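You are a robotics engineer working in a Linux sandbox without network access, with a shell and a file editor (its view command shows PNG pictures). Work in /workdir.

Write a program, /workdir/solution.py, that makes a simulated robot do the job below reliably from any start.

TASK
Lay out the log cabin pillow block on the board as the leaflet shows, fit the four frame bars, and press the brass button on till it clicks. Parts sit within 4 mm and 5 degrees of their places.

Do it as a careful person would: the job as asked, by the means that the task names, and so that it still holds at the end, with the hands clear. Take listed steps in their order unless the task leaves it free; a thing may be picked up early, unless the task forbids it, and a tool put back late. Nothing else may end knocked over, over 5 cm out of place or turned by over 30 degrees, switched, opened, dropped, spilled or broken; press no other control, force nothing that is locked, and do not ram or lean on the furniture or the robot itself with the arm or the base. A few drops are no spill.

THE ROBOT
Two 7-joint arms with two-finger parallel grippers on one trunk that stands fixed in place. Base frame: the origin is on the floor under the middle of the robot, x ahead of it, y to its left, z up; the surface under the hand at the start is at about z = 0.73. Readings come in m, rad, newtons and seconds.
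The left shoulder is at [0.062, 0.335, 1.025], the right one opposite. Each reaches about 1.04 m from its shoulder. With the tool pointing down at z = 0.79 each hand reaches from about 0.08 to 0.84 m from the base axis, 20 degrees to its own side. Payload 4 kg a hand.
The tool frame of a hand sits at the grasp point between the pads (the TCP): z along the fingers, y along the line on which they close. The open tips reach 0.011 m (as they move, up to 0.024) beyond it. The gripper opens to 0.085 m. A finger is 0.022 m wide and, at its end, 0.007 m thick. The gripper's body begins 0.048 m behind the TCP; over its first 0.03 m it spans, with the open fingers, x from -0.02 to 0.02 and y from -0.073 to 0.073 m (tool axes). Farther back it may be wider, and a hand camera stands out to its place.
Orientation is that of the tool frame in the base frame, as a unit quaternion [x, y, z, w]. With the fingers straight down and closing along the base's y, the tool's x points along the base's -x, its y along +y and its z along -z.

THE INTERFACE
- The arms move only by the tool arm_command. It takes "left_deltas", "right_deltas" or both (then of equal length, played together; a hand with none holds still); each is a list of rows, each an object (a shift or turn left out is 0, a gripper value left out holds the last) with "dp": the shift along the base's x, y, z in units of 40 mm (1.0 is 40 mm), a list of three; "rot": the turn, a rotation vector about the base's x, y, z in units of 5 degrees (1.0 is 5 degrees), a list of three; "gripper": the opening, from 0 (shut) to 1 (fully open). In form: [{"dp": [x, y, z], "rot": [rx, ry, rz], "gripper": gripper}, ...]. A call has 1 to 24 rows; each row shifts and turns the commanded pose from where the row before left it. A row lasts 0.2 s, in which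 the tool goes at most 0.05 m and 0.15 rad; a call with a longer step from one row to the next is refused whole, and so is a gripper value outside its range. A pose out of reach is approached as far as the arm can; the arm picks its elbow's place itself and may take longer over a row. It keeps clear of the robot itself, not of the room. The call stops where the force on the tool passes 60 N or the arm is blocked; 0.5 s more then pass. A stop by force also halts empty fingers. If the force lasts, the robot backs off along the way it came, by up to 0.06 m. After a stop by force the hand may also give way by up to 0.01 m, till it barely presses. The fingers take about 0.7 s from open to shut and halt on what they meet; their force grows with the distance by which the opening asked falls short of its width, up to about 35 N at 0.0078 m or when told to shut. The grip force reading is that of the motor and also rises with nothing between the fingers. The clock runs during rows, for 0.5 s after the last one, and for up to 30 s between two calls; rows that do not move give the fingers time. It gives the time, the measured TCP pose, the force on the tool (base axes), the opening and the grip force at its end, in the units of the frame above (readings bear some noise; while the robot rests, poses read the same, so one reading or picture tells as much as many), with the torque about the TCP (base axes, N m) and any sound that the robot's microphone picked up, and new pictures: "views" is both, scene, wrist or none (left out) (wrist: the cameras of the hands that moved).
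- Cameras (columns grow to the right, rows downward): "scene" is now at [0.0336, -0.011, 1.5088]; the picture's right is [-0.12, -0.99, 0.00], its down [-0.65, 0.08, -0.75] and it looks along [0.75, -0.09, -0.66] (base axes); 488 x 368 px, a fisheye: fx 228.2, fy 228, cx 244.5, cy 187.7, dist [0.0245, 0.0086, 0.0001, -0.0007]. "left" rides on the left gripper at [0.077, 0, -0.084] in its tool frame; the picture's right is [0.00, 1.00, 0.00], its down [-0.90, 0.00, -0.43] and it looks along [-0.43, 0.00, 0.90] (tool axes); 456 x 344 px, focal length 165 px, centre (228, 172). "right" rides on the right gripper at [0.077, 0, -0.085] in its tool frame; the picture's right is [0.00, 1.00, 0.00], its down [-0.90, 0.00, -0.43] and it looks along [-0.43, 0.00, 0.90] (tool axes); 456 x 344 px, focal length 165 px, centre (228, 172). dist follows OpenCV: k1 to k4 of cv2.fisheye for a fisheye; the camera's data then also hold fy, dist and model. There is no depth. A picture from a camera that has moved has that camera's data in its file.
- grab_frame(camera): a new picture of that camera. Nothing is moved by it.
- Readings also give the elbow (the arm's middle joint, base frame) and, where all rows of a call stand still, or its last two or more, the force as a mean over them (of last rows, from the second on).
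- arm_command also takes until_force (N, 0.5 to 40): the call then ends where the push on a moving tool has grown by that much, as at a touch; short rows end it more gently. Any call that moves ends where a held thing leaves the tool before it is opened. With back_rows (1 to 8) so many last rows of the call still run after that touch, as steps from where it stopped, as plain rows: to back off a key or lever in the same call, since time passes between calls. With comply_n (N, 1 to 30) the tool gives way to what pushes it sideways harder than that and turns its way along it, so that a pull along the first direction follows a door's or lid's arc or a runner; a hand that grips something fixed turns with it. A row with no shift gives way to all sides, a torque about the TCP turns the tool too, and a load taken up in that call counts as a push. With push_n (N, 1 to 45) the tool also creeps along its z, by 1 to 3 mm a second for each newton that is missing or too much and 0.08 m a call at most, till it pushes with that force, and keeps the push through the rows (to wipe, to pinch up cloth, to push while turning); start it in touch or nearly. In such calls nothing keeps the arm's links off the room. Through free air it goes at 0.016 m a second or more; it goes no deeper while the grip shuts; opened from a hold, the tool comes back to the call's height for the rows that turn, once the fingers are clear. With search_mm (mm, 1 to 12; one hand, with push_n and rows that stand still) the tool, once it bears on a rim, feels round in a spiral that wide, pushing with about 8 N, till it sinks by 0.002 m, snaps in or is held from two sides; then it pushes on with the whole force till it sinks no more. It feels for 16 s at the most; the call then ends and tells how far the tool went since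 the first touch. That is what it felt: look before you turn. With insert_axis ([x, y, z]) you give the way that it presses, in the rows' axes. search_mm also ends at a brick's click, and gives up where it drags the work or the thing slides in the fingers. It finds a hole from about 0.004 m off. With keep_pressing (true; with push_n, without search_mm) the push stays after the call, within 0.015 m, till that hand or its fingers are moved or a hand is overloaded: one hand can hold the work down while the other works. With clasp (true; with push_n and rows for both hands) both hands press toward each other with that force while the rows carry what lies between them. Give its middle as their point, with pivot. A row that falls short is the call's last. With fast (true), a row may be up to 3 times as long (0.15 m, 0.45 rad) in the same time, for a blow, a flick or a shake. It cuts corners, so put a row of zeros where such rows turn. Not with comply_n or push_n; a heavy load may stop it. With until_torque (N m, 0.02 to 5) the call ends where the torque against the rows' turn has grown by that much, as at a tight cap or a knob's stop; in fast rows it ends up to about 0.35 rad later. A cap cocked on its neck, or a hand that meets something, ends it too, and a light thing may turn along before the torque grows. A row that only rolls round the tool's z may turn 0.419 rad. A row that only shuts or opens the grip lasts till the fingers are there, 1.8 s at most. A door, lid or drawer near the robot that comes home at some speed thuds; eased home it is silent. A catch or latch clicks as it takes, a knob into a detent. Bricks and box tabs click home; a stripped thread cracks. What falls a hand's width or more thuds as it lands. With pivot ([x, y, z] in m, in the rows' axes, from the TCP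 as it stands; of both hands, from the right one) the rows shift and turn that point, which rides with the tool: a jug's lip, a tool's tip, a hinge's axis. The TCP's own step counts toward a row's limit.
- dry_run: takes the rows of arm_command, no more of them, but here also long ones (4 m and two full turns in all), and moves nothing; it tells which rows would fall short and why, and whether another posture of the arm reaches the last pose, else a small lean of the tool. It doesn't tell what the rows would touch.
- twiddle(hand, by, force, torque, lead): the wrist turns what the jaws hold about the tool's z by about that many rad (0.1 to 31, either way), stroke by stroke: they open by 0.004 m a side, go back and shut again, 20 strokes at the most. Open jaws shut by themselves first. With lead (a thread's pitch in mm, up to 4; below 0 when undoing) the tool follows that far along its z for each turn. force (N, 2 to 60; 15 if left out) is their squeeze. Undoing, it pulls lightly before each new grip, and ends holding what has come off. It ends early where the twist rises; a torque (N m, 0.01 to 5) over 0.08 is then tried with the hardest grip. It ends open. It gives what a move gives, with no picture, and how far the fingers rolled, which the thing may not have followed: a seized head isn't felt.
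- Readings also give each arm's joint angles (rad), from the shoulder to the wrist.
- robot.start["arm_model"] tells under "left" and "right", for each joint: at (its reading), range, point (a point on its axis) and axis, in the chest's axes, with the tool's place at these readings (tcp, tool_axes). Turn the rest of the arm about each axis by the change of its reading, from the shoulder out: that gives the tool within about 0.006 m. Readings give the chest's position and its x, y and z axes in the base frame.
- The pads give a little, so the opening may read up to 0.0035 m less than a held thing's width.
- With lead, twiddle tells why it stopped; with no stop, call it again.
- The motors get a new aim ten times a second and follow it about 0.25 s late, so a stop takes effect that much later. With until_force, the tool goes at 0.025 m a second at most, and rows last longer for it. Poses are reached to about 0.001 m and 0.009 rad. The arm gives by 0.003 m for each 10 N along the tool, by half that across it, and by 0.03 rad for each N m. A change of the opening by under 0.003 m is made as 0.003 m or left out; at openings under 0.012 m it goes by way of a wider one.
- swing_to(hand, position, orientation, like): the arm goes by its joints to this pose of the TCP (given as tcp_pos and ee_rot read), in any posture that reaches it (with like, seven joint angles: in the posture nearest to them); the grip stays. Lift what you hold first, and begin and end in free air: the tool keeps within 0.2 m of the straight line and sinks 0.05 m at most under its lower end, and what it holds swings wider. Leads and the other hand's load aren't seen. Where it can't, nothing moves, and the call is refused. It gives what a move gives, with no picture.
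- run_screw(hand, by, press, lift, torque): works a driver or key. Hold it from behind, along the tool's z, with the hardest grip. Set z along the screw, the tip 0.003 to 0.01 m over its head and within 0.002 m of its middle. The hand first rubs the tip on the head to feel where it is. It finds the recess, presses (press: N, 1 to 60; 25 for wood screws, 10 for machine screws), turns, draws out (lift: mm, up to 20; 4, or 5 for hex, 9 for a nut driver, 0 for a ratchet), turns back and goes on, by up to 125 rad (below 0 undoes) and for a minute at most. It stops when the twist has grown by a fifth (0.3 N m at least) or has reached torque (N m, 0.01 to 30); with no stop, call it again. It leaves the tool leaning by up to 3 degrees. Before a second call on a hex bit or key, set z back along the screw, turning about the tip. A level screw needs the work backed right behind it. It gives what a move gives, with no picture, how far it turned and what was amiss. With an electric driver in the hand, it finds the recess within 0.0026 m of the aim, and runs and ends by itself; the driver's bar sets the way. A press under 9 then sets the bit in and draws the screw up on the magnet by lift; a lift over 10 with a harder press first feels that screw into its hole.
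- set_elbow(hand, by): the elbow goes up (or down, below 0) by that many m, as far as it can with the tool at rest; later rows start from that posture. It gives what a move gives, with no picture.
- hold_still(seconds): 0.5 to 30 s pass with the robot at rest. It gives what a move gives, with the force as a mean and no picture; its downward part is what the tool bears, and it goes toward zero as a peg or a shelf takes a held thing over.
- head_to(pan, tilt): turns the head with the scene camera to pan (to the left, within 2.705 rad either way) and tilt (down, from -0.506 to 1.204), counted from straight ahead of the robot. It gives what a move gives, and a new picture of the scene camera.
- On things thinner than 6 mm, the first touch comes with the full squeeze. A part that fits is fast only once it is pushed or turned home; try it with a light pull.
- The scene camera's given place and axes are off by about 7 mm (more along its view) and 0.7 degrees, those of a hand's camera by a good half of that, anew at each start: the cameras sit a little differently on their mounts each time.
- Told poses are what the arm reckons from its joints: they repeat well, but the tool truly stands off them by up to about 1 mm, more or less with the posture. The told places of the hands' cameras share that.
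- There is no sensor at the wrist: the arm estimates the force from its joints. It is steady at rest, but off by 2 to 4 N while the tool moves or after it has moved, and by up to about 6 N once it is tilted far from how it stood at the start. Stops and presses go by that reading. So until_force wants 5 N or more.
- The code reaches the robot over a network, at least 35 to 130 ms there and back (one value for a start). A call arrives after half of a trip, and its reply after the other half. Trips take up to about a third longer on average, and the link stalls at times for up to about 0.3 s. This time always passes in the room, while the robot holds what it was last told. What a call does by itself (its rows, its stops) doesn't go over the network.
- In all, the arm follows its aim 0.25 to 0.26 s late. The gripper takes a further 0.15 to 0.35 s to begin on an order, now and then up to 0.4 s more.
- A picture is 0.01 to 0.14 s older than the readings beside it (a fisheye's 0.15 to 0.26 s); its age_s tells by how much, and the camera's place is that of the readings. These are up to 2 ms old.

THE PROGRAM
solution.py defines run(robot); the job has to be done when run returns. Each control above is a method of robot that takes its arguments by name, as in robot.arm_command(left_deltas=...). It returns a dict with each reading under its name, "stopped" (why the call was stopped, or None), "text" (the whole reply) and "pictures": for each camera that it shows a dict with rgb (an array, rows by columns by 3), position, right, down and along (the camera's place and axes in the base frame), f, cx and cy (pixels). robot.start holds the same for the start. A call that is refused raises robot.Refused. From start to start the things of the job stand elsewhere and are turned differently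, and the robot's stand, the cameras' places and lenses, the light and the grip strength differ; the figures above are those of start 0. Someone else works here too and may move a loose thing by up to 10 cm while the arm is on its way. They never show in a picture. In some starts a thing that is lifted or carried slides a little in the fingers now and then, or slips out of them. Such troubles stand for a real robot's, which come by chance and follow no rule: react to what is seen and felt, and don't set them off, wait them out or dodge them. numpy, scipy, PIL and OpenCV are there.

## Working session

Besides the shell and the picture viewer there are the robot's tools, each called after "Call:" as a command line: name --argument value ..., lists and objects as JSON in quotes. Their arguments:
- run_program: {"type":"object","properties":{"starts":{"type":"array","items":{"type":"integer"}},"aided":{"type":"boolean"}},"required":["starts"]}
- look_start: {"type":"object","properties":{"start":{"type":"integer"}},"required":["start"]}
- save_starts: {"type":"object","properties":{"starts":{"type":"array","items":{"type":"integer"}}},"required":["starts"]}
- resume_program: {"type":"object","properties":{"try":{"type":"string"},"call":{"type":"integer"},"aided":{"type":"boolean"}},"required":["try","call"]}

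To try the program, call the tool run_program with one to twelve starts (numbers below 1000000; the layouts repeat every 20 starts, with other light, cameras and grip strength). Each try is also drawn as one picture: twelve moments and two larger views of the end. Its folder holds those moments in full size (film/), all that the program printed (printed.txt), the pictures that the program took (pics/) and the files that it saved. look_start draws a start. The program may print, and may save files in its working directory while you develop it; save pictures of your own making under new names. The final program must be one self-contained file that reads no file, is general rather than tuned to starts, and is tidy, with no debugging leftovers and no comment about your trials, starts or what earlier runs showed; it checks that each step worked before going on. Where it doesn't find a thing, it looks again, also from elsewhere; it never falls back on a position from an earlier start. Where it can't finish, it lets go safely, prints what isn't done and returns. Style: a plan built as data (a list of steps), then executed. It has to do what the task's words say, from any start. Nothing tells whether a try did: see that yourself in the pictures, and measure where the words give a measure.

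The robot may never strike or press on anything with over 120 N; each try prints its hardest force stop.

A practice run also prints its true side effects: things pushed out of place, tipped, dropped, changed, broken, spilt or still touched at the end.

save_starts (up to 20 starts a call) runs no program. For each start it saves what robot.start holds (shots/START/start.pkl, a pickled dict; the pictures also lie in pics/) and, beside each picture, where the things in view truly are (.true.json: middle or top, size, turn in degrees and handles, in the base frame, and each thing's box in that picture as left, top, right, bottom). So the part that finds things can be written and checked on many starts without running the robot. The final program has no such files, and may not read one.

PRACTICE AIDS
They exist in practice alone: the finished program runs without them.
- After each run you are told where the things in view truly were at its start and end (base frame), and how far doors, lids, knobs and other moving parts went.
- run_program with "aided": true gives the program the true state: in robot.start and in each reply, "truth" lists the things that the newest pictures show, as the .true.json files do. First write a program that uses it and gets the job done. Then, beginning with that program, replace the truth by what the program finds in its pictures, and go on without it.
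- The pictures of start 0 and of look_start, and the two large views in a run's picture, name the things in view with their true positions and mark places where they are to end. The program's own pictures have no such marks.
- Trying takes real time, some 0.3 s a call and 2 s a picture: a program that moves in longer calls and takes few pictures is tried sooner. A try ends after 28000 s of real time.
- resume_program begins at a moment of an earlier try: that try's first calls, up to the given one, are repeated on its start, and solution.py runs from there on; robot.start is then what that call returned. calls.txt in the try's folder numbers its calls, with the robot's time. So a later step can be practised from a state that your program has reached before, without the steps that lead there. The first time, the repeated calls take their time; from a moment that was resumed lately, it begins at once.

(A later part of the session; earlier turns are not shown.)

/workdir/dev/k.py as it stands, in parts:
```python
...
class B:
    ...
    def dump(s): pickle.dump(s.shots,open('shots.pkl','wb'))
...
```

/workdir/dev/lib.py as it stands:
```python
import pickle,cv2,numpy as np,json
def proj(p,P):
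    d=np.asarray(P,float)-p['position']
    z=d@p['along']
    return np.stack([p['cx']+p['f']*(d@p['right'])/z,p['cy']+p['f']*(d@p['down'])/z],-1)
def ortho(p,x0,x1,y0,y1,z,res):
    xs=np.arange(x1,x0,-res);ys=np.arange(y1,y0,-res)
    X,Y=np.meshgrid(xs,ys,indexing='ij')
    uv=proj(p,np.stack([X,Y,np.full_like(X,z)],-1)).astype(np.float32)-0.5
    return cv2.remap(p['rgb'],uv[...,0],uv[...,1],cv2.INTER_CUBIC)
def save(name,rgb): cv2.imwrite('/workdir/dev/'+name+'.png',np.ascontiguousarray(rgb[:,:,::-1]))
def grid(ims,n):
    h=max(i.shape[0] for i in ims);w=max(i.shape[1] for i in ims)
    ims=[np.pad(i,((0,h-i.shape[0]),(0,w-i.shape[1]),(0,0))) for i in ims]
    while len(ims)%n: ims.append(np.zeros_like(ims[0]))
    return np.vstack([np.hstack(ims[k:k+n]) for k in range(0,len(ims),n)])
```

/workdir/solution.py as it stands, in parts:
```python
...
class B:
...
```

```bash
mkdir -p /workdir/src; cd /workdir/src; cat > 00_head.py <<'E'
"""Lays out the log cabin pillow block, fits its four frame bars and presses the brass button on.

The job is the list PLAN, one step for each part in the leaflet's order. Each hand camera is first
calibrated against the board. Every part is then found and measured in pictures, watched while it
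is carried, and checked where it was put before the next step begins.

Poses are 4 x 4 matrices in the base frame; lengths are in m and angles in degrees. A part's frame
lies in its middle, with x along its length and z up. The board's frame lies in the middle of its
top, with x away from the robot.
"""
from dataclasses import dataclass
from itertools import product

import cv2
import numpy as np
from scipy.ndimage import gaussian_filter1d, map_coordinates
from scipy.optimize import least_squares
from scipy.spatial.transform import Rotation

MM = 0.001

E
cat > 10_kit.py <<'E'
# ---------------------------------------------------------------------------- the kit and the plan

TABLE_Z = 0.73
BOARD_SIDE, BOARD_THICK = 256 * MM, 12 * MM
TRAY_FLOOR = 7 * MM
POST_HEIGHT, DOWEL_HEIGHT = 23.5 * MM, 15 * MM
BLOCK_HEIGHT = 16 * MM


@dataclass(frozen=True)
class Part:
    name: str
    kind: str
    colour: str
    size: tuple
    rounding: float = 0.0
    holes: tuple = ()           # (x, radius) of each hole through it


@dataclass(frozen=True)
class Step:
    action: str
    part: Part
    x: float                    # the part's place in the board's frame
    y: float
    turn: float


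def strip(name, length):
    return Part(f"{name} strip", "strip", name.split()[1], (length * MM, 26 * MM, BLOCK_HEIGHT), 2.5 * MM)


PATCH = Part("middle patch", "patch", "red", (48 * MM, 48 * MM, BLOCK_HEIGHT), 2.5 * MM, ((0.0, 4.75 * MM),))
BAR = Part("frame bar", "bar", "brown", (225 * MM, 20 * MM, 18 * MM), 0.0,
           ((-80 * MM, 3.65 * MM), (80 * MM, 3.65 * MM)))
BUTTON = Part("brass button", "button", "brass", (24 * MM, 24 * MM, 12 * MM), 1.5 * MM)

PLAN = [Step(action, part, x * MM, y * MM, turn) for action, part, x, y, turn in [
    ("thread", PATCH, 0, 0, 0),
    ("lay", strip("short yellow", 48), 0, -37, 0),
    ("lay", strip("long yellow", 74), -37, -13, 90),
    ("lay", strip("short teal", 74), -13, 37, 0),
    ("lay", strip("long teal", 100), 37, 0, 90),
    ("lay", strip("short pink", 100), 0, -63, 0),
    ("lay", strip("long pink", 126), -63, -13, 90),
    ("lay", strip("short blue", 126), -13, 63, 0),
    ("lay", strip("long blue", 152), 63, 0, 90),
    ("lay", strip("short white", 152), 0, -89, 0),
    ("lay", strip("long white", 178), -89, -13, 90),
    ("lay", strip("short green", 178), -13, 89, 0),
    ("lay", strip("long green", 204), 89, 0, 90),
    ("fit", BAR, 113, 10, 90),
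    ("fit", BAR, 10, -113, 0),
    ("fit", BAR, -113, -10, 90),
    ("fit", BAR, -10, 113, 0),
    ("press", BUTTON, 0, 0, 0),
]]


class Trouble(Exception):
    """A move or a check went wrong; the step may be tried again."""

E
cat > 20_geom.py <<'E'

# ---------------------------------------------------------------------------- poses

def shift(x=0.0, y=0.0, z=0.0):
    pose = np.eye(4)
    pose[:3, 3] = x, y, z
    return pose


def turn(x=0.0, y=0.0, z=0.0):
    """The turn by this rotation vector, in degrees."""
    pose = np.eye(4)
    pose[:3, :3] = cv2.Rodrigues(np.radians([x, y, z], dtype=float))[0]
    return pose


def nudge(pose, by):
    """The pose after a shift (mm) and a turn (degrees) in its own axes."""
    return pose @ shift(*np.multiply(by[:3], MM)) @ turn(*by[3:6])


def inverse(pose):
    return np.linalg.inv(pose)


def carry(pose, points):
    """Points given in the pose's frame, in the frame that the pose is given in."""
    return np.asarray(points, float) @ pose[:3, :3].T + pose[:3, 3]


def turn_between(start, end):
    return Rotation.from_matrix(end[:3, :3] @ start[:3, :3].T).as_rotvec(degrees=True)


def blend(start, end, share):
    pose = turn(*share * turn_between(start, end)) @ start
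    pose[:3, 3] = start[:3, 3] + share * (end[:3, 3] - start[:3, 3])
    return pose


def heading(pose):
    return np.degrees(np.arctan2(pose[1, 0], pose[0, 0]))


def wrapped(angle, period=360.0):
    return (angle + period / 2) % period - period / 2


def flat(x, y, z, yaw=0.0):
    return shift(x, y, z) @ turn(z=yaw)


def raised(pose, by):
    return shift(z=by) @ pose


def distance(a, b):
    return float(np.linalg.norm(a[:3, 3] - b[:3, 3]))


def tool_at(x, y, z, yaw, lean=0.0):
    """The tool pointing down, its camera on the side that `yaw` names (0: away from the robot).

    `lean` tips it about the line on which the fingers close; above 0 the wrist goes to the camera's side.
    """
    return flat(x, y, z, yaw) @ turn(x=180) @ turn(y=-lean)

E
cat > 30_hand.py <<'E'

# ---------------------------------------------------------------------------- the arms

FULL_OPENING = 0.085
FINGER_HALF_WIDTH, FINGER_THICK = 11 * MM, 7 * MM
WRIST_BEHIND_TCP = 0.31
WRIST_RANGE = (0.262, 0.722)    # from the shoulder; nearer than this, the elbow swings far out
MOST_ROWS = 24


def tip_reach(opening):
    """How far the finger tips reach beyond the TCP; they move on an arc."""
    return np.sqrt(0.0575 ** 2 - (opening / 2 - 0.0055) ** 2) - 0.0334


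def lowest_tip(tool, opening):
    """The height of the lowest corner of the finger tips."""
    side = opening / 2 + FINGER_THICK
    corners = list(product((-FINGER_HALF_WIDTH, FINGER_HALF_WIDTH), (-side, side), [tip_reach(opening)]))
    return carry(tool, corners)[:, 2].min()


def tips_at(tool, z, opening):
    """The tool moved up or down until its finger tips are at this height."""
    return raised(tool, z - lowest_tip(tool, opening))


def camera_pose(picture):
    pose = shift(*picture["position"])
    axes = np.column_stack([picture["right"], picture["down"], picture["along"]])
    pose[:3, :3] = Rotation.from_matrix(axes).as_matrix()
    return pose


class Hand:
    """One arm with its gripper and its camera."""

    def __init__(self, robot, side):
        self.robot, self.side = robot, side
        self.outward = 1 if side == "left" else -1
        self.reply = robot.start
        model = robot.start["arm_model"][side]
        self.shoulder = np.add(model["point"][1], robot.start["chest position"])
        tool = self.pose
        tool[:3, :3] = Rotation.from_matrix(np.transpose(model["tool_axes"])).as_matrix()
        self.told_mount = inverse(tool) @ camera_pose(robot.start["pictures"][side])
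        self.mount = self.told_mount
        self.aim = tool
        self.white = None           # the board's colour as this camera sees it

    def read(self, name):
        return self.reply[f"{self.side}_{name}"]

    @property
    def pose(self):
        picture = self.reply.get("pictures", {}).get(self.side)
        if picture is not None and self.reply is not self.robot.start:
            return camera_pose(picture) @ inverse(self.told_mount)
        pose = shift(*self.read("tcp_pos"))
        pose[:3, :3] = Rotation.from_quat(self.read("ee_rot")).as_matrix()
        return pose

    @property
    def opening(self):
        return self.read("grip_width")

    def wrist_distance(self, tool):
        return float(np.linalg.norm(carry(tool, [0, 0, -WRIST_BEHIND_TCP]) - self.shoulder))

    def reaches(self, tool):
        return WRIST_RANGE[0] <= self.wrist_distance(tool) <= WRIST_RANGE[1]

    def within_reach(self, tool):
        """The pose slid toward or away from the shoulder as little as the arm needs."""
        for _ in range(100):
            if self.reaches(tool):
                break
            away = carry(tool, [0, 0, -WRIST_BEHIND_TCP])[:2] - self.shoulder[:2]
            sign = 1 if self.wrist_distance(tool) < WRIST_RANGE[0] else -1
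            tool = shift(*sign * 5 * MM * away / np.linalg.norm(away)) @ tool
        return tool

    def way(self, start, end, step):
        """Poses along the straight way, eased in and out. The wrist never turns through its stop."""
        swing = wrapped(heading(end)) - wrapped(heading(start))
        level_end = turn(z=-swing) @ end
        level_end[:3, 3] = end[:3, 3]
        angle = np.hypot(swing, np.linalg.norm(turn_between(start, level_end)))
        count = int(np.ceil(max(distance(start, end) / step, angle / 6.5, 1e-6)))
        speeds = np.ones(count) if count < 3 else np.r_[0.5, np.ones(count - 1), 0.5]
        poses = []
        for share in np.cumsum(speeds) / speeds.sum():
            pose = blend(start, level_end, share)
            pose[:3, :3] = turn(z=share * swing)[:3, :3] @ pose[:3, :3]
            poses.append(pose)
        return poses

    def move(self, *goals, step=0.04, look=False, **options):
        """Goes through the goals, each a pose or an opening of the fingers.

        Returns whether the move ran to its end; with `look`, self.shot is a picture taken there.
        """
        rows = []
        for goal in goals:
            if np.isscalar(goal):
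                rows.append({"gripper": float(np.clip(goal / FULL_OPENING, 0, 1))})
                continue
            for pose in self.way(self.aim, goal, step):
                rows.append({"dp": ((pose[:3, 3] - self.aim[:3, 3]) / 0.04).tolist(),
                             "rot": (turn_between(self.aim, pose) / 5).tolist()})
                self.aim = pose
        if look:
            rows.append({})
        while rows:
            batch, rows = rows[:MOST_ROWS], rows[MOST_ROWS:]
            self.reply = self.robot.arm_command(**{f"{self.side}_deltas": batch}, **options,
                                                views="wrist" if look and not rows else "none")
            if self.reply["stopped"]:
                self.aim = self.pose
                break
        if look:
            self.take_shot()
        return not self.reply["stopped"]

    def go(self, *goals, **options):
        """A move through free air."""
        if not self.move(*goals, **options):
            raise Trouble(f"the {self.side} arm was {self.reply['stopped']}")

    def take_shot(self):
        picture = self.reply.get("pictures", {}).get(self.side)
        if picture is None:
            picture = self.robot.grab_frame(camera=self.side)["pictures"][self.side]
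        self.shot = Shot(picture, self)
        return self.shot

    def settle(self, goal, within=0.3 * MM):
        """Takes out what the joints' friction has left between the tool and the goal."""
        for _ in range(4):
            if np.linalg.norm((self.pose - goal)[:2, 3]) < within and abs(self.pose[2, 3] - goal[2, 3]) < 2 * within \
                    and np.linalg.norm(turn_between(self.pose, goal)) < 0.25:
                return
            self.aim = blend(self.aim, self.pose, 0.7)
            self.go(goal)

    def raise_elbow(self):
        """Stands the elbow above the line from shoulder to wrist, clear of the wall."""
        self.reply = self.robot.set_elbow(hand=self.side, by=0.2)

E
cat > 40_shot.py <<'E'

# ---------------------------------------------------------------------------- pictures

class Shot:
    """A picture of a hand camera, with the tool's pose and opening at that moment."""

    def __init__(self, picture, hand):
        self.hand = hand
        self.rgb = picture["rgb"].astype(np.float32)
        self.focal = picture["f"]
        self.centre = np.array([picture["cx"], picture["cy"]]) - 0.5
        self.tool = camera_pose(picture) @ inverse(hand.told_mount)
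        self.opening = hand.opening
        self.clear = self.clear_of_gripper()

    @property
    def camera(self):
        return self.tool @ self.hand.mount

    def project(self, points, camera=None):
        seen = carry(inverse(self.camera if camera is None else camera), points)
        return self.centre + self.focal * seen[..., :2] / np.maximum(seen[..., 2:], 5 * MM)

    def clear_of_gripper(self):
        """1 where the picture shows the room, 0 where the gripper may hide it."""
        gap, tip = self.opening / 2, tip_reach(self.opening)
        boxes = [((-0.03, 0.03), (-0.04, 0.04), (-0.09, -0.058))]
        for side in (-1, 1):
            boxes.append(((-0.012, 0.012), (side * (gap - 0.5 * MM), side * (gap + 0.010)), (tip - 0.04, tip + MM)))
            boxes.append(((-0.015, 0.015), (side * (gap - 0.5 * MM), side * (gap + 0.026)), (tip - 0.06, tip - 0.036)))
            boxes.append(((-0.02, 0.02), (side * (gap / 2 + 0.004), side * 0.075), (-0.085, tip - 0.05)))
        clear = np.ones(self.rgb.shape[:2], np.uint8)
        for box in boxes:
            corners = self.project(carry(self.tool, list(product(*box))))
            cv2.fillConvexPoly(clear, cv2.convexHull(corners.round().astype(np.int32)), 0)
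        return cv2.erode(clear, np.ones((3, 3)), borderValue=0)

    def sample(self, image, pixels):
        return map_coordinates(image, [pixels[..., 1], pixels[..., 0]], order=1, mode="constant")


def plan_grid(middle, half_x, half_y, cell):
    """Points of a level grid round `middle`, rows along the base's x and columns along its y."""
    xs, ys = np.arange(-half_x, half_x, cell), np.arange(-half_y, half_y, cell)
    return np.stack(np.meshgrid(xs, ys, [0.0], indexing="ij"), -1)[:, :, 0] + middle


def plan_view(image, pixels):
    return cv2.remap(image, *np.moveaxis(pixels.astype(np.float32), -1, 0), cv2.INTER_LINEAR)


def head_pixels(picture, points):
    seen = carry(inverse(camera_pose(picture)), points)
    off_axis = np.maximum(np.linalg.norm(seen[..., :2], axis=-1), 1e-9)
    angle = np.arctan2(off_axis, seen[..., 2])
    if picture.get("model") == "fisheye":
        radius = angle * (1 + sum(k * angle ** (2 * n + 2) for n, k in enumerate(picture["dist"])))
    else:
        radius = np.tan(np.minimum(angle, 1.5))
    focal = [picture["f"], picture.get("fy", picture["f"])]
    return np.array([picture["cx"], picture["cy"]]) - 0.5 + focal * seen[..., :2] * (radius / off_axis)[..., None]


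def box_means(image, yaw, cell, boxes):
    """For every cell of a plan view, the image's mean over each box (x, y, length, width) set there at this yaw."""
    side = int(np.hypot(*image.shape)) + 2
    spin = cv2.getRotationMatrix2D(((image.shape[1] - 1) / 2, (image.shape[0] - 1) / 2), -yaw, 1)
    spin[:, 2] += (side - np.array(image.shape[::-1])) / 2
    spun = cv2.warpAffine(image, spin, (side, side))
    means = []
    for x, y, length, width in boxes:
        mean = cv2.blur(spun, (int(width / cell) | 1, int(length / cell) | 1))
        back = spin + [[0, 0, y / cell], [0, 0, x / cell]]
        means.append(cv2.warpAffine(mean, back, image.shape[::-1], flags=cv2.INTER_LINEAR | cv2.WARP_INVERSE_MAP))
    return np.array(means)


def peak_along(scores, offsets):
    """For each row of scores, the offset of its highest point and the score there."""
    rows = np.arange(len(scores))
    best = scores[:, 1:-1].argmax(1) + 1
    before, top, after = (scores[rows, best + k] for k in (-1, 0, 1))
    between = np.clip(0.5 * (after - before) / np.maximum(2 * top - before - after, 1e-9), -1, 1)
    return offsets[best] + between * (offsets[1] - offsets[0]), top


@dataclass
class Edges:
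    """Points of a model, and where the edges that belong to them were found in one picture."""
    shot: Shot
    points: np.ndarray
    pixels: np.ndarray
    normals: np.ndarray
    found: np.ndarray
    group: np.ndarray           # the side or the hole that each point belongs to

    def misses(self, pose, camera=None):
        """How far, in pixels, each model point lies outside the edge found for it."""
        return ((self.shot.project(carry(pose, self.points), camera) - self.pixels) * self.normals).sum(1)

E
cat > 50_board.py <<'E'

# ---------------------------------------------------------------------------- finding the board

def board_in_head_picture(picture):
    """The board's rough pose, or None: an evenly bright square with darker ground on its sides."""
    cell, half, rim = 4 * MM, BOARD_SIDE / 2, 12 * MM
    grid = plan_grid([0.55, 0.0, TABLE_Z + BOARD_THICK], 0.48, 0.6, cell)
    paleness = plan_view(picture["rgb"].min(2).astype(np.float32), head_pixels(picture, grid))
    roughness = np.abs(paleness - cv2.GaussianBlur(paleness, (0, 0), 3))
    best = (0.25, None)
    for yaw in range(-45, 45, 2):
        bands = [box for at in (half - rim, half + rim) for sign in (-1, 1)
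                 for box in ((sign * at, 0, rim, 1.7 * half), (0, sign * at, 1.7 * half, rim))]
        means = box_means(paleness, yaw, cell, bands)
        rough = box_means(roughness, yaw, cell, [(0, 0, 1.5 * half, 1.5 * half)])[0]
        steps = (means[:4] - means[4:]) / (means[:4].mean(0) + 20)
        score = (steps.mean(0) + steps.min(0)) / 2 - 2 * rough / (means[:4].mean(0) + 20)
        if score.max() > best[0]:
            best = (score.max(), flat(*grid.reshape(-1, 3)[score.argmax()], yaw))
    return best[1]


def board_edges(shot, board, reach):
    """Looks for the step from the pale board to its ground, up to `reach` pixels from where it is expected."""
    along = np.linspace(-0.47, 0.47, 48) * BOARD_SIDE
    side = np.column_stack([np.full_like(along, BOARD_SIDE / 2), along, 0 * along])
    points = np.vstack([carry(turn(z=90 * k), side) for k in range(4)])
    ahead = np.vstack([carry(turn(z=90 * k), side + [0, MM, 0]) for k in range(4)])
    pixels = shot.project(carry(board, points))
    tangents = shot.project(carry(board, ahead)) - pixels
    normals = tangents[:, ::-1] * [-1, 1] / np.maximum(np.linalg.norm(tangents, axis=1), 1e-9)[:, None]
    offsets = np.arange(-reach - 3, reach + 3.1, 0.25)
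    lines = pixels[:, None] + offsets[:, None] * normals[:, None]
    paleness = shot.sample(shot.rgb.min(2), lines)
    steps = -4 * gaussian_filter1d(paleness, 3, axis=1, order=1)
    offset, strength = peak_along(steps[:, 12:-12], offsets[12:-12])
    pixels = pixels + offset[:, None] * normals
    inside = shot.sample(shot.rgb.min(2), pixels - 2.5 * normals)
    seen = shot.sample(shot.clear.astype(np.float32), lines).min(1) > 0.9
    found = (inside > 0.55 * np.percentile(inside[seen], 80) if seen.any() else seen) & (inside > 70) \
        & (strength > 0.06 * inside)
    return Edges(shot, points[seen], pixels[seen], normals[seen], found[seen], np.repeat(range(4), len(along))[seen])


def board_support(edges, board):
    """How many points on each of the board's sides agree with this pose."""
    return sum(np.bincount(e.group[e.found & (np.abs(e.misses(board)) < 0.8)], minlength=4) for e in edges)


def fit_board(shot, board, reaches=(6, 3, 2), free=(0, 1, 5)):
    """The board's pose refined in one picture, or None where too little of its outline agrees."""
    for reach in reaches:
        edges = board_edges(shot, board, reach)

        def moved(values):
            by = np.zeros(6)
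            by[list(free)] = values
            return nudge(board, by)

        def misses(values):
            return np.r_[edges.misses(moved(values))[edges.found], 0.1 * values]

        board = moved(least_squares(misses, np.zeros(len(free)), loss="cauchy", f_scale=reach / 5).x)
    support = board_support([edges], board)
    return board if min(support[0] + support[2], support[1] + support[3]) >= 10 else None


def calibrate(hand, shots, board):
    """Fits the camera's mount and the board's place to pictures from several sides. Returns the board's pose."""
    for reach in (12, 6, 3, 2):
        edges = [board_edges(shot, board, reach) for shot in shots]

        def unpack(values):
            return nudge(hand.mount, values[:6]), nudge(board, [*values[6:8], 0, 0, 0, values[8]])

        def misses(values):
            mount, pose = unpack(values)
            return np.concatenate([e.misses(pose, e.shot.tool @ mount)[e.found] + values[9] for e in edges]
                                  + [0.02 * values[:9], values[9:]])

        hand.mount, board = unpack(least_squares(misses, np.zeros(10), loss="cauchy", f_scale=reach / 6).x)
    if board_support(edges, board).min() < 40:
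        raise Trouble(f"the {hand.side} camera's pictures of the board don't agree")
    spots = plan_grid([0, 0, 0], 0.09, 0.09, 0.01).reshape(-1, 3)
    colours = []
    for shot in shots:
        shot.clear = shot.clear_of_gripper()
        pixels = shot.project(carry(board, spots))
        pixels = pixels[shot.sample(shot.clear, pixels) > 0]
        colours.append(np.column_stack([shot.sample(shot.rgb[..., k], pixels) for k in range(3)]))
    hand.white = np.median(np.vstack(colours), axis=0)
    return board

E
cd ..; cat > dev/build.sh <<'E'
#!/bin/bash
cd /workdir; cat "$@" > solution.py; python3 -c "import ast;ast.parse(open('solution.py').read())"
E
chmod +x dev/build.sh
cat src/[0-5]*.py > dev/sol.py; cd dev; python3 - <<'E'
from sol import *
import lib,pickle,json,time
class R: pass
ims=[]
for i in range(20):
    s=pickle.load(open(f'../shots/{i}/start.pkl','rb'))
    b=json.load(open(f'../shots/{i}/pics/000_scene.true.json'))['things'][0]
    t=time.time();B=board_in_head_picture(s['pictures']['scene']);t=time.time()-t
    r=R();r.start=s;h=Hand(r,'left');sh=Shot(s['pictures']['left'],h)
    F=fit_board(sh,B,(12,6,3,2),(0,1,2,5)) if B is not None else None
    f=lambda B: None if B is None else (((B[:2,3]-b['centre'][:2])*1000).round(1),round(wrapped(heading(B)-b['yaw'],90),1))
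    print(i,f(B),f(F),round(t,2))
sh=pickle.load(open('../runs/004_start0/shots.pkl','rb'))
s=pickle.load(open(f'../shots/0/start.pkl','rb'));r=R();r.start=s;h=Hand(r,'left')
print(h.told_mount.round(4), tool_at(0,0,0,180).round(2), tool_at(0,0,0,0,20).round(2))
h.mount=nudge(h.mount,[-4.35,-3.6,-0.65,.14,.13,-.12])
for st in sh:
    if st['tag'] in('dowel','closed','bar','bar held') :
        h.reply=st;x=Shot(st['pictures']['left'],h);im=x.rgb.copy();im[x.clear==0]+=(60,0,0);ims.append(im.clip(0,255).astype(np.uint8))
lib.save('t',lib.grid(ims,3))
E
```

```text
0 (array([2., 7.]), np.float64(-1.0)) (array([3.5, 4.4]), np.float64(-0.6)) 0.38
1 (array([-4., -2.]), np.float64(-1.0)) (array([-2.1, -1.6]), np.float64(-0.4)) 0.39
2 (array([8., 0.]), np.float64(-1.0)) (array([-5.6,  3.8]), np.float64(-0.1)) 0.35
3 (array([-2., -5.]), np.float64(0.0)) (array([3.5, 0.5]), np.float64(-0.1)) 0.35
4 (array([2., 2.]), np.float64(-1.0)) (array([2.3, 3.4]), np.float64(0.1)) 0.36
5 (array([10.,  3.]), np.float64(0.0)) (array([-1.9, -6. ]), np.float64(0.1)) 0.33
6 (array([-19.,  -5.]), np.float64(-1.0)) (array([3. , 4.2]), np.float64(0.6)) 0.34
7 (array([ 2., 13.]), np.float64(0.0)) (array([-2.8, -2.2]), np.float64(0.2)) 0.35
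8 (array([-3., 19.]), np.float64(2.0)) (array([2. , 2.5]), np.float64(0.0)) 0.39
9 (array([6., 0.]), np.float64(0.0)) (array([6.5, 0. ]), np.float64(0.3)) 0.37
10 (array([11.,  1.]), np.float64(0.0)) (array([-3.7, -0.8]), np.float64(0.2)) 0.34
11 (array([-14., -10.]), np.float64(-1.0)) (array([1.7, 4.1]), np.float64(-0.2)) 0.34
12 (array([-10.,   4.]), np.float64(1.0)) (array([ 1.3, -4.1]), np.float64(-0.3)) 0.34
13 (array([11.,  6.]), np.float64(-1.0)) (array([2.5, 1.8]), np.float64(0.1)) 0.32
14 (array([-11.,   1.]), np.float64(-1.0)) (array([-5.6,  1.1]), np.float64(-0.4)) 0.34
15 (array([14., 12.]), np.float64(-1.0)) (array([ 5.7, -1.1]), np.float64(-0.2)) 0.33
16 (array([13.,  7.]), np.float64(1.0)) (array([ 9.5, -1.8]), np.float64(-0.2)) 0.31
17 (array([ 5., 17.]), np.float64(-1.0)) (array([-2.1, -1.3]), np.float64(-0.2)) 0.32
18 (array([ 9., -2.]), np.float64(0.0)) (array([1.4, 1.6]), np.float64(0.6)) 0.29
19 (array([-3., 11.]), np.float64(0.0)) (array([-4. , -0.8]), np.float64(-0.0)) 0.33
[[-2.000e-04 -9.028e-01 -4.300e-01  7.770e-02]
 [ 1.000e+00  1.000e-04 -6.000e-04  5.000e-04]
 [ 5.000e-04 -4.300e-01  9.028e-01 -8.440e-02]
 [ 0.000e+00  0.000e+00  0.000e+00  1.000e+00]] [[-1.  0.  0.  0.]
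 [ 0.  1.  0.  0.]
 [ 0.  0. -1.  0.]
 [ 0.  0.  0.  1.]] [[ 0.94  0.   -0.34  0.  ]
 [-0.   -1.   -0.    0.  ]
 [-0.34  0.   -0.94  0.  ]
 [ 0.    0.    0.    1.  ]]
```

View /workdir/dev/t.png

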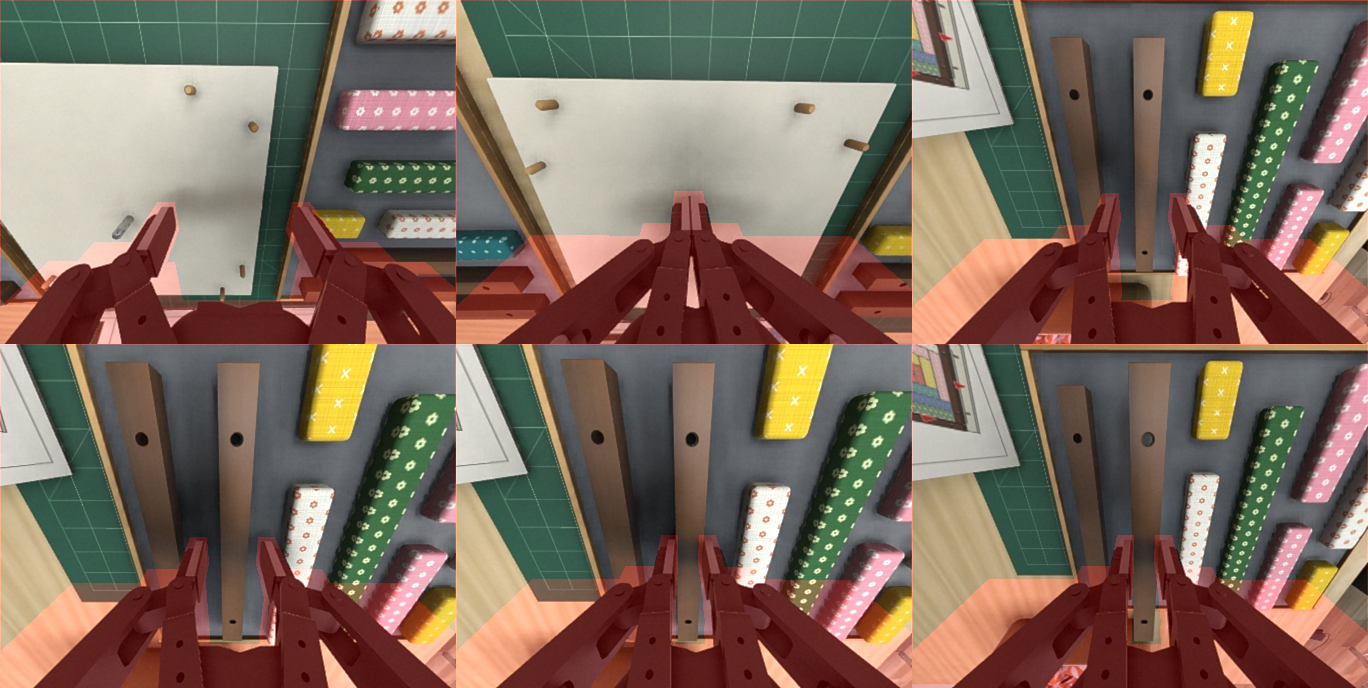

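```bash
cd /workdir; python3 - <<'E'
s=open('src/30_hand.py').read()
s=s.replace('''    def raise_elbow(self):
        """Stands the elbow above the line from shoulder to wrist, clear of the wall."""
''','''    def unwind(self):
        """Turns the last joint toward the middle of its range, so that all later turns are free."""
        axis = self.robot.start["arm_model"][self.side]["axis"][6]
        quarter = -np.sign(axis[2]) * np.clip(np.degrees(self.read("joint angles")[6]), -90, 90)
        self.reply = self.robot.arm_command(**{f"{self.side}_deltas": [{"rot": [0, 0, quarter / 5 / 14]}] * 14})
        self.aim = self.pose

    def raise_elbow(self):
        """Stands the elbow above the line from shoulder to wrist, clear of the wall."""
''')
open('src/30_hand.py','w').write(s)
E
cat > dev/collect.py <<'E'

import pickle
def run(robot):
    log=[]
    hands=[Hand(robot,s) for s in ('left','right')]
    truth=robot.start['truth']
    board=board_in_head_picture(robot.start['pictures']['scene'])
    bx,by=board[:2,3]
    def rec(h,tag,**k):
        log.append(dict(side=h.side,tag=tag,pic=h.reply['pictures'][h.side],opening=h.opening,elbow=h.read('elbow'),q=h.read('joint angles'),**k))
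    def park(h): return h.within_reach(tool_at(bx,by+h.outward*0.33,1.0,-90*h.outward))
    for h in hands[::-1]:
        h.unwind();h.raise_elbow();print(h.side,np.round(h.read('joint angles'),2),h.read('elbow'))
        h.go(park(h))
    out={}
    for h in hands:
        shots=[];b=board
        for yaw,z in ((-90*h.outward,0.95),(0,0.90),(90*h.outward,0.88),(45*h.outward,0.84)):
            g=h.within_reach(tool_at(b[0,3],b[1,3],z,yaw)@shift(-0.03))
            h.go(g,look=True);rec(h,'cal');shots.append(h.shot)
            if len(shots)==1: b=fit_board(h.shot,b,(24,12,6,3,2),(0,1,2,5)); b[2,3]=board[2,3]
        b=calibrate(h,shots,b)
        spot=carry(b,[-0.04,h.outward*0.04,0])
        t=tips_at(tool_at(*spot,0),spot[2]+0.008,0)
        h.go(0.0,t)
        h.move(raised(t,-0.016),step=0.002,until_force=8)
        z=lowest_tip(h.pose,0);f=h.read('ft_force')
        b[2,3]=z
        b=calibrate(h,shots,b)
        d=inverse(h.told_mount)@h.mount
        print(h.side,'z',round(z,4),f,'board',b[:2,3].round(4),round(heading(b),2),truth[0]['centre'],truth[0]['yaw'],(d[:3,3]*1000).round(1),turn_between(np.eye(4),d).round(2),h.white.round())
        out[h.side]=dict(mount=h.mount,told=h.told_mount,board=b,white=h.white)
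        h.go(raised(t,0.1),FULL_OPENING,park(h),look=True);rec(h,'survey')
        mine=[t for t in truth[1:] if (t['centre'][1]-by)*h.outward>0]
        mine=[t for t in mine if h.reaches(tool_at(*t['centre'][:2],0.79,90))]
        rng=np.random.default_rng(int(abs(bx*1e4)))
        for k in rng.permutation(len(mine))[:3]:
            t=mine[k];yaw=wrapped(t['yaw']+90*h.outward,180)-90*h.outward
            g=tips_at(tool_at(*t['centre'],yaw),0.80,0.04)
            h.go(g,0.04,look=True);rec(h,'hover',thing=t)
            h.go(raised(g,-0.038),look=True);rec(h,'low',thing=t)
            h.go(g)
        h.go(park(h))
    print('elbow y',min(l['elbow'][1] for l in log))
    pickle.dump(dict(log=log,cal=out,truth=truth,start=robot.start),open('data.pkl','wb'))
E
dev/build.sh src/[0-5]*.py dev/collect.py
```

```text
(no output)
```

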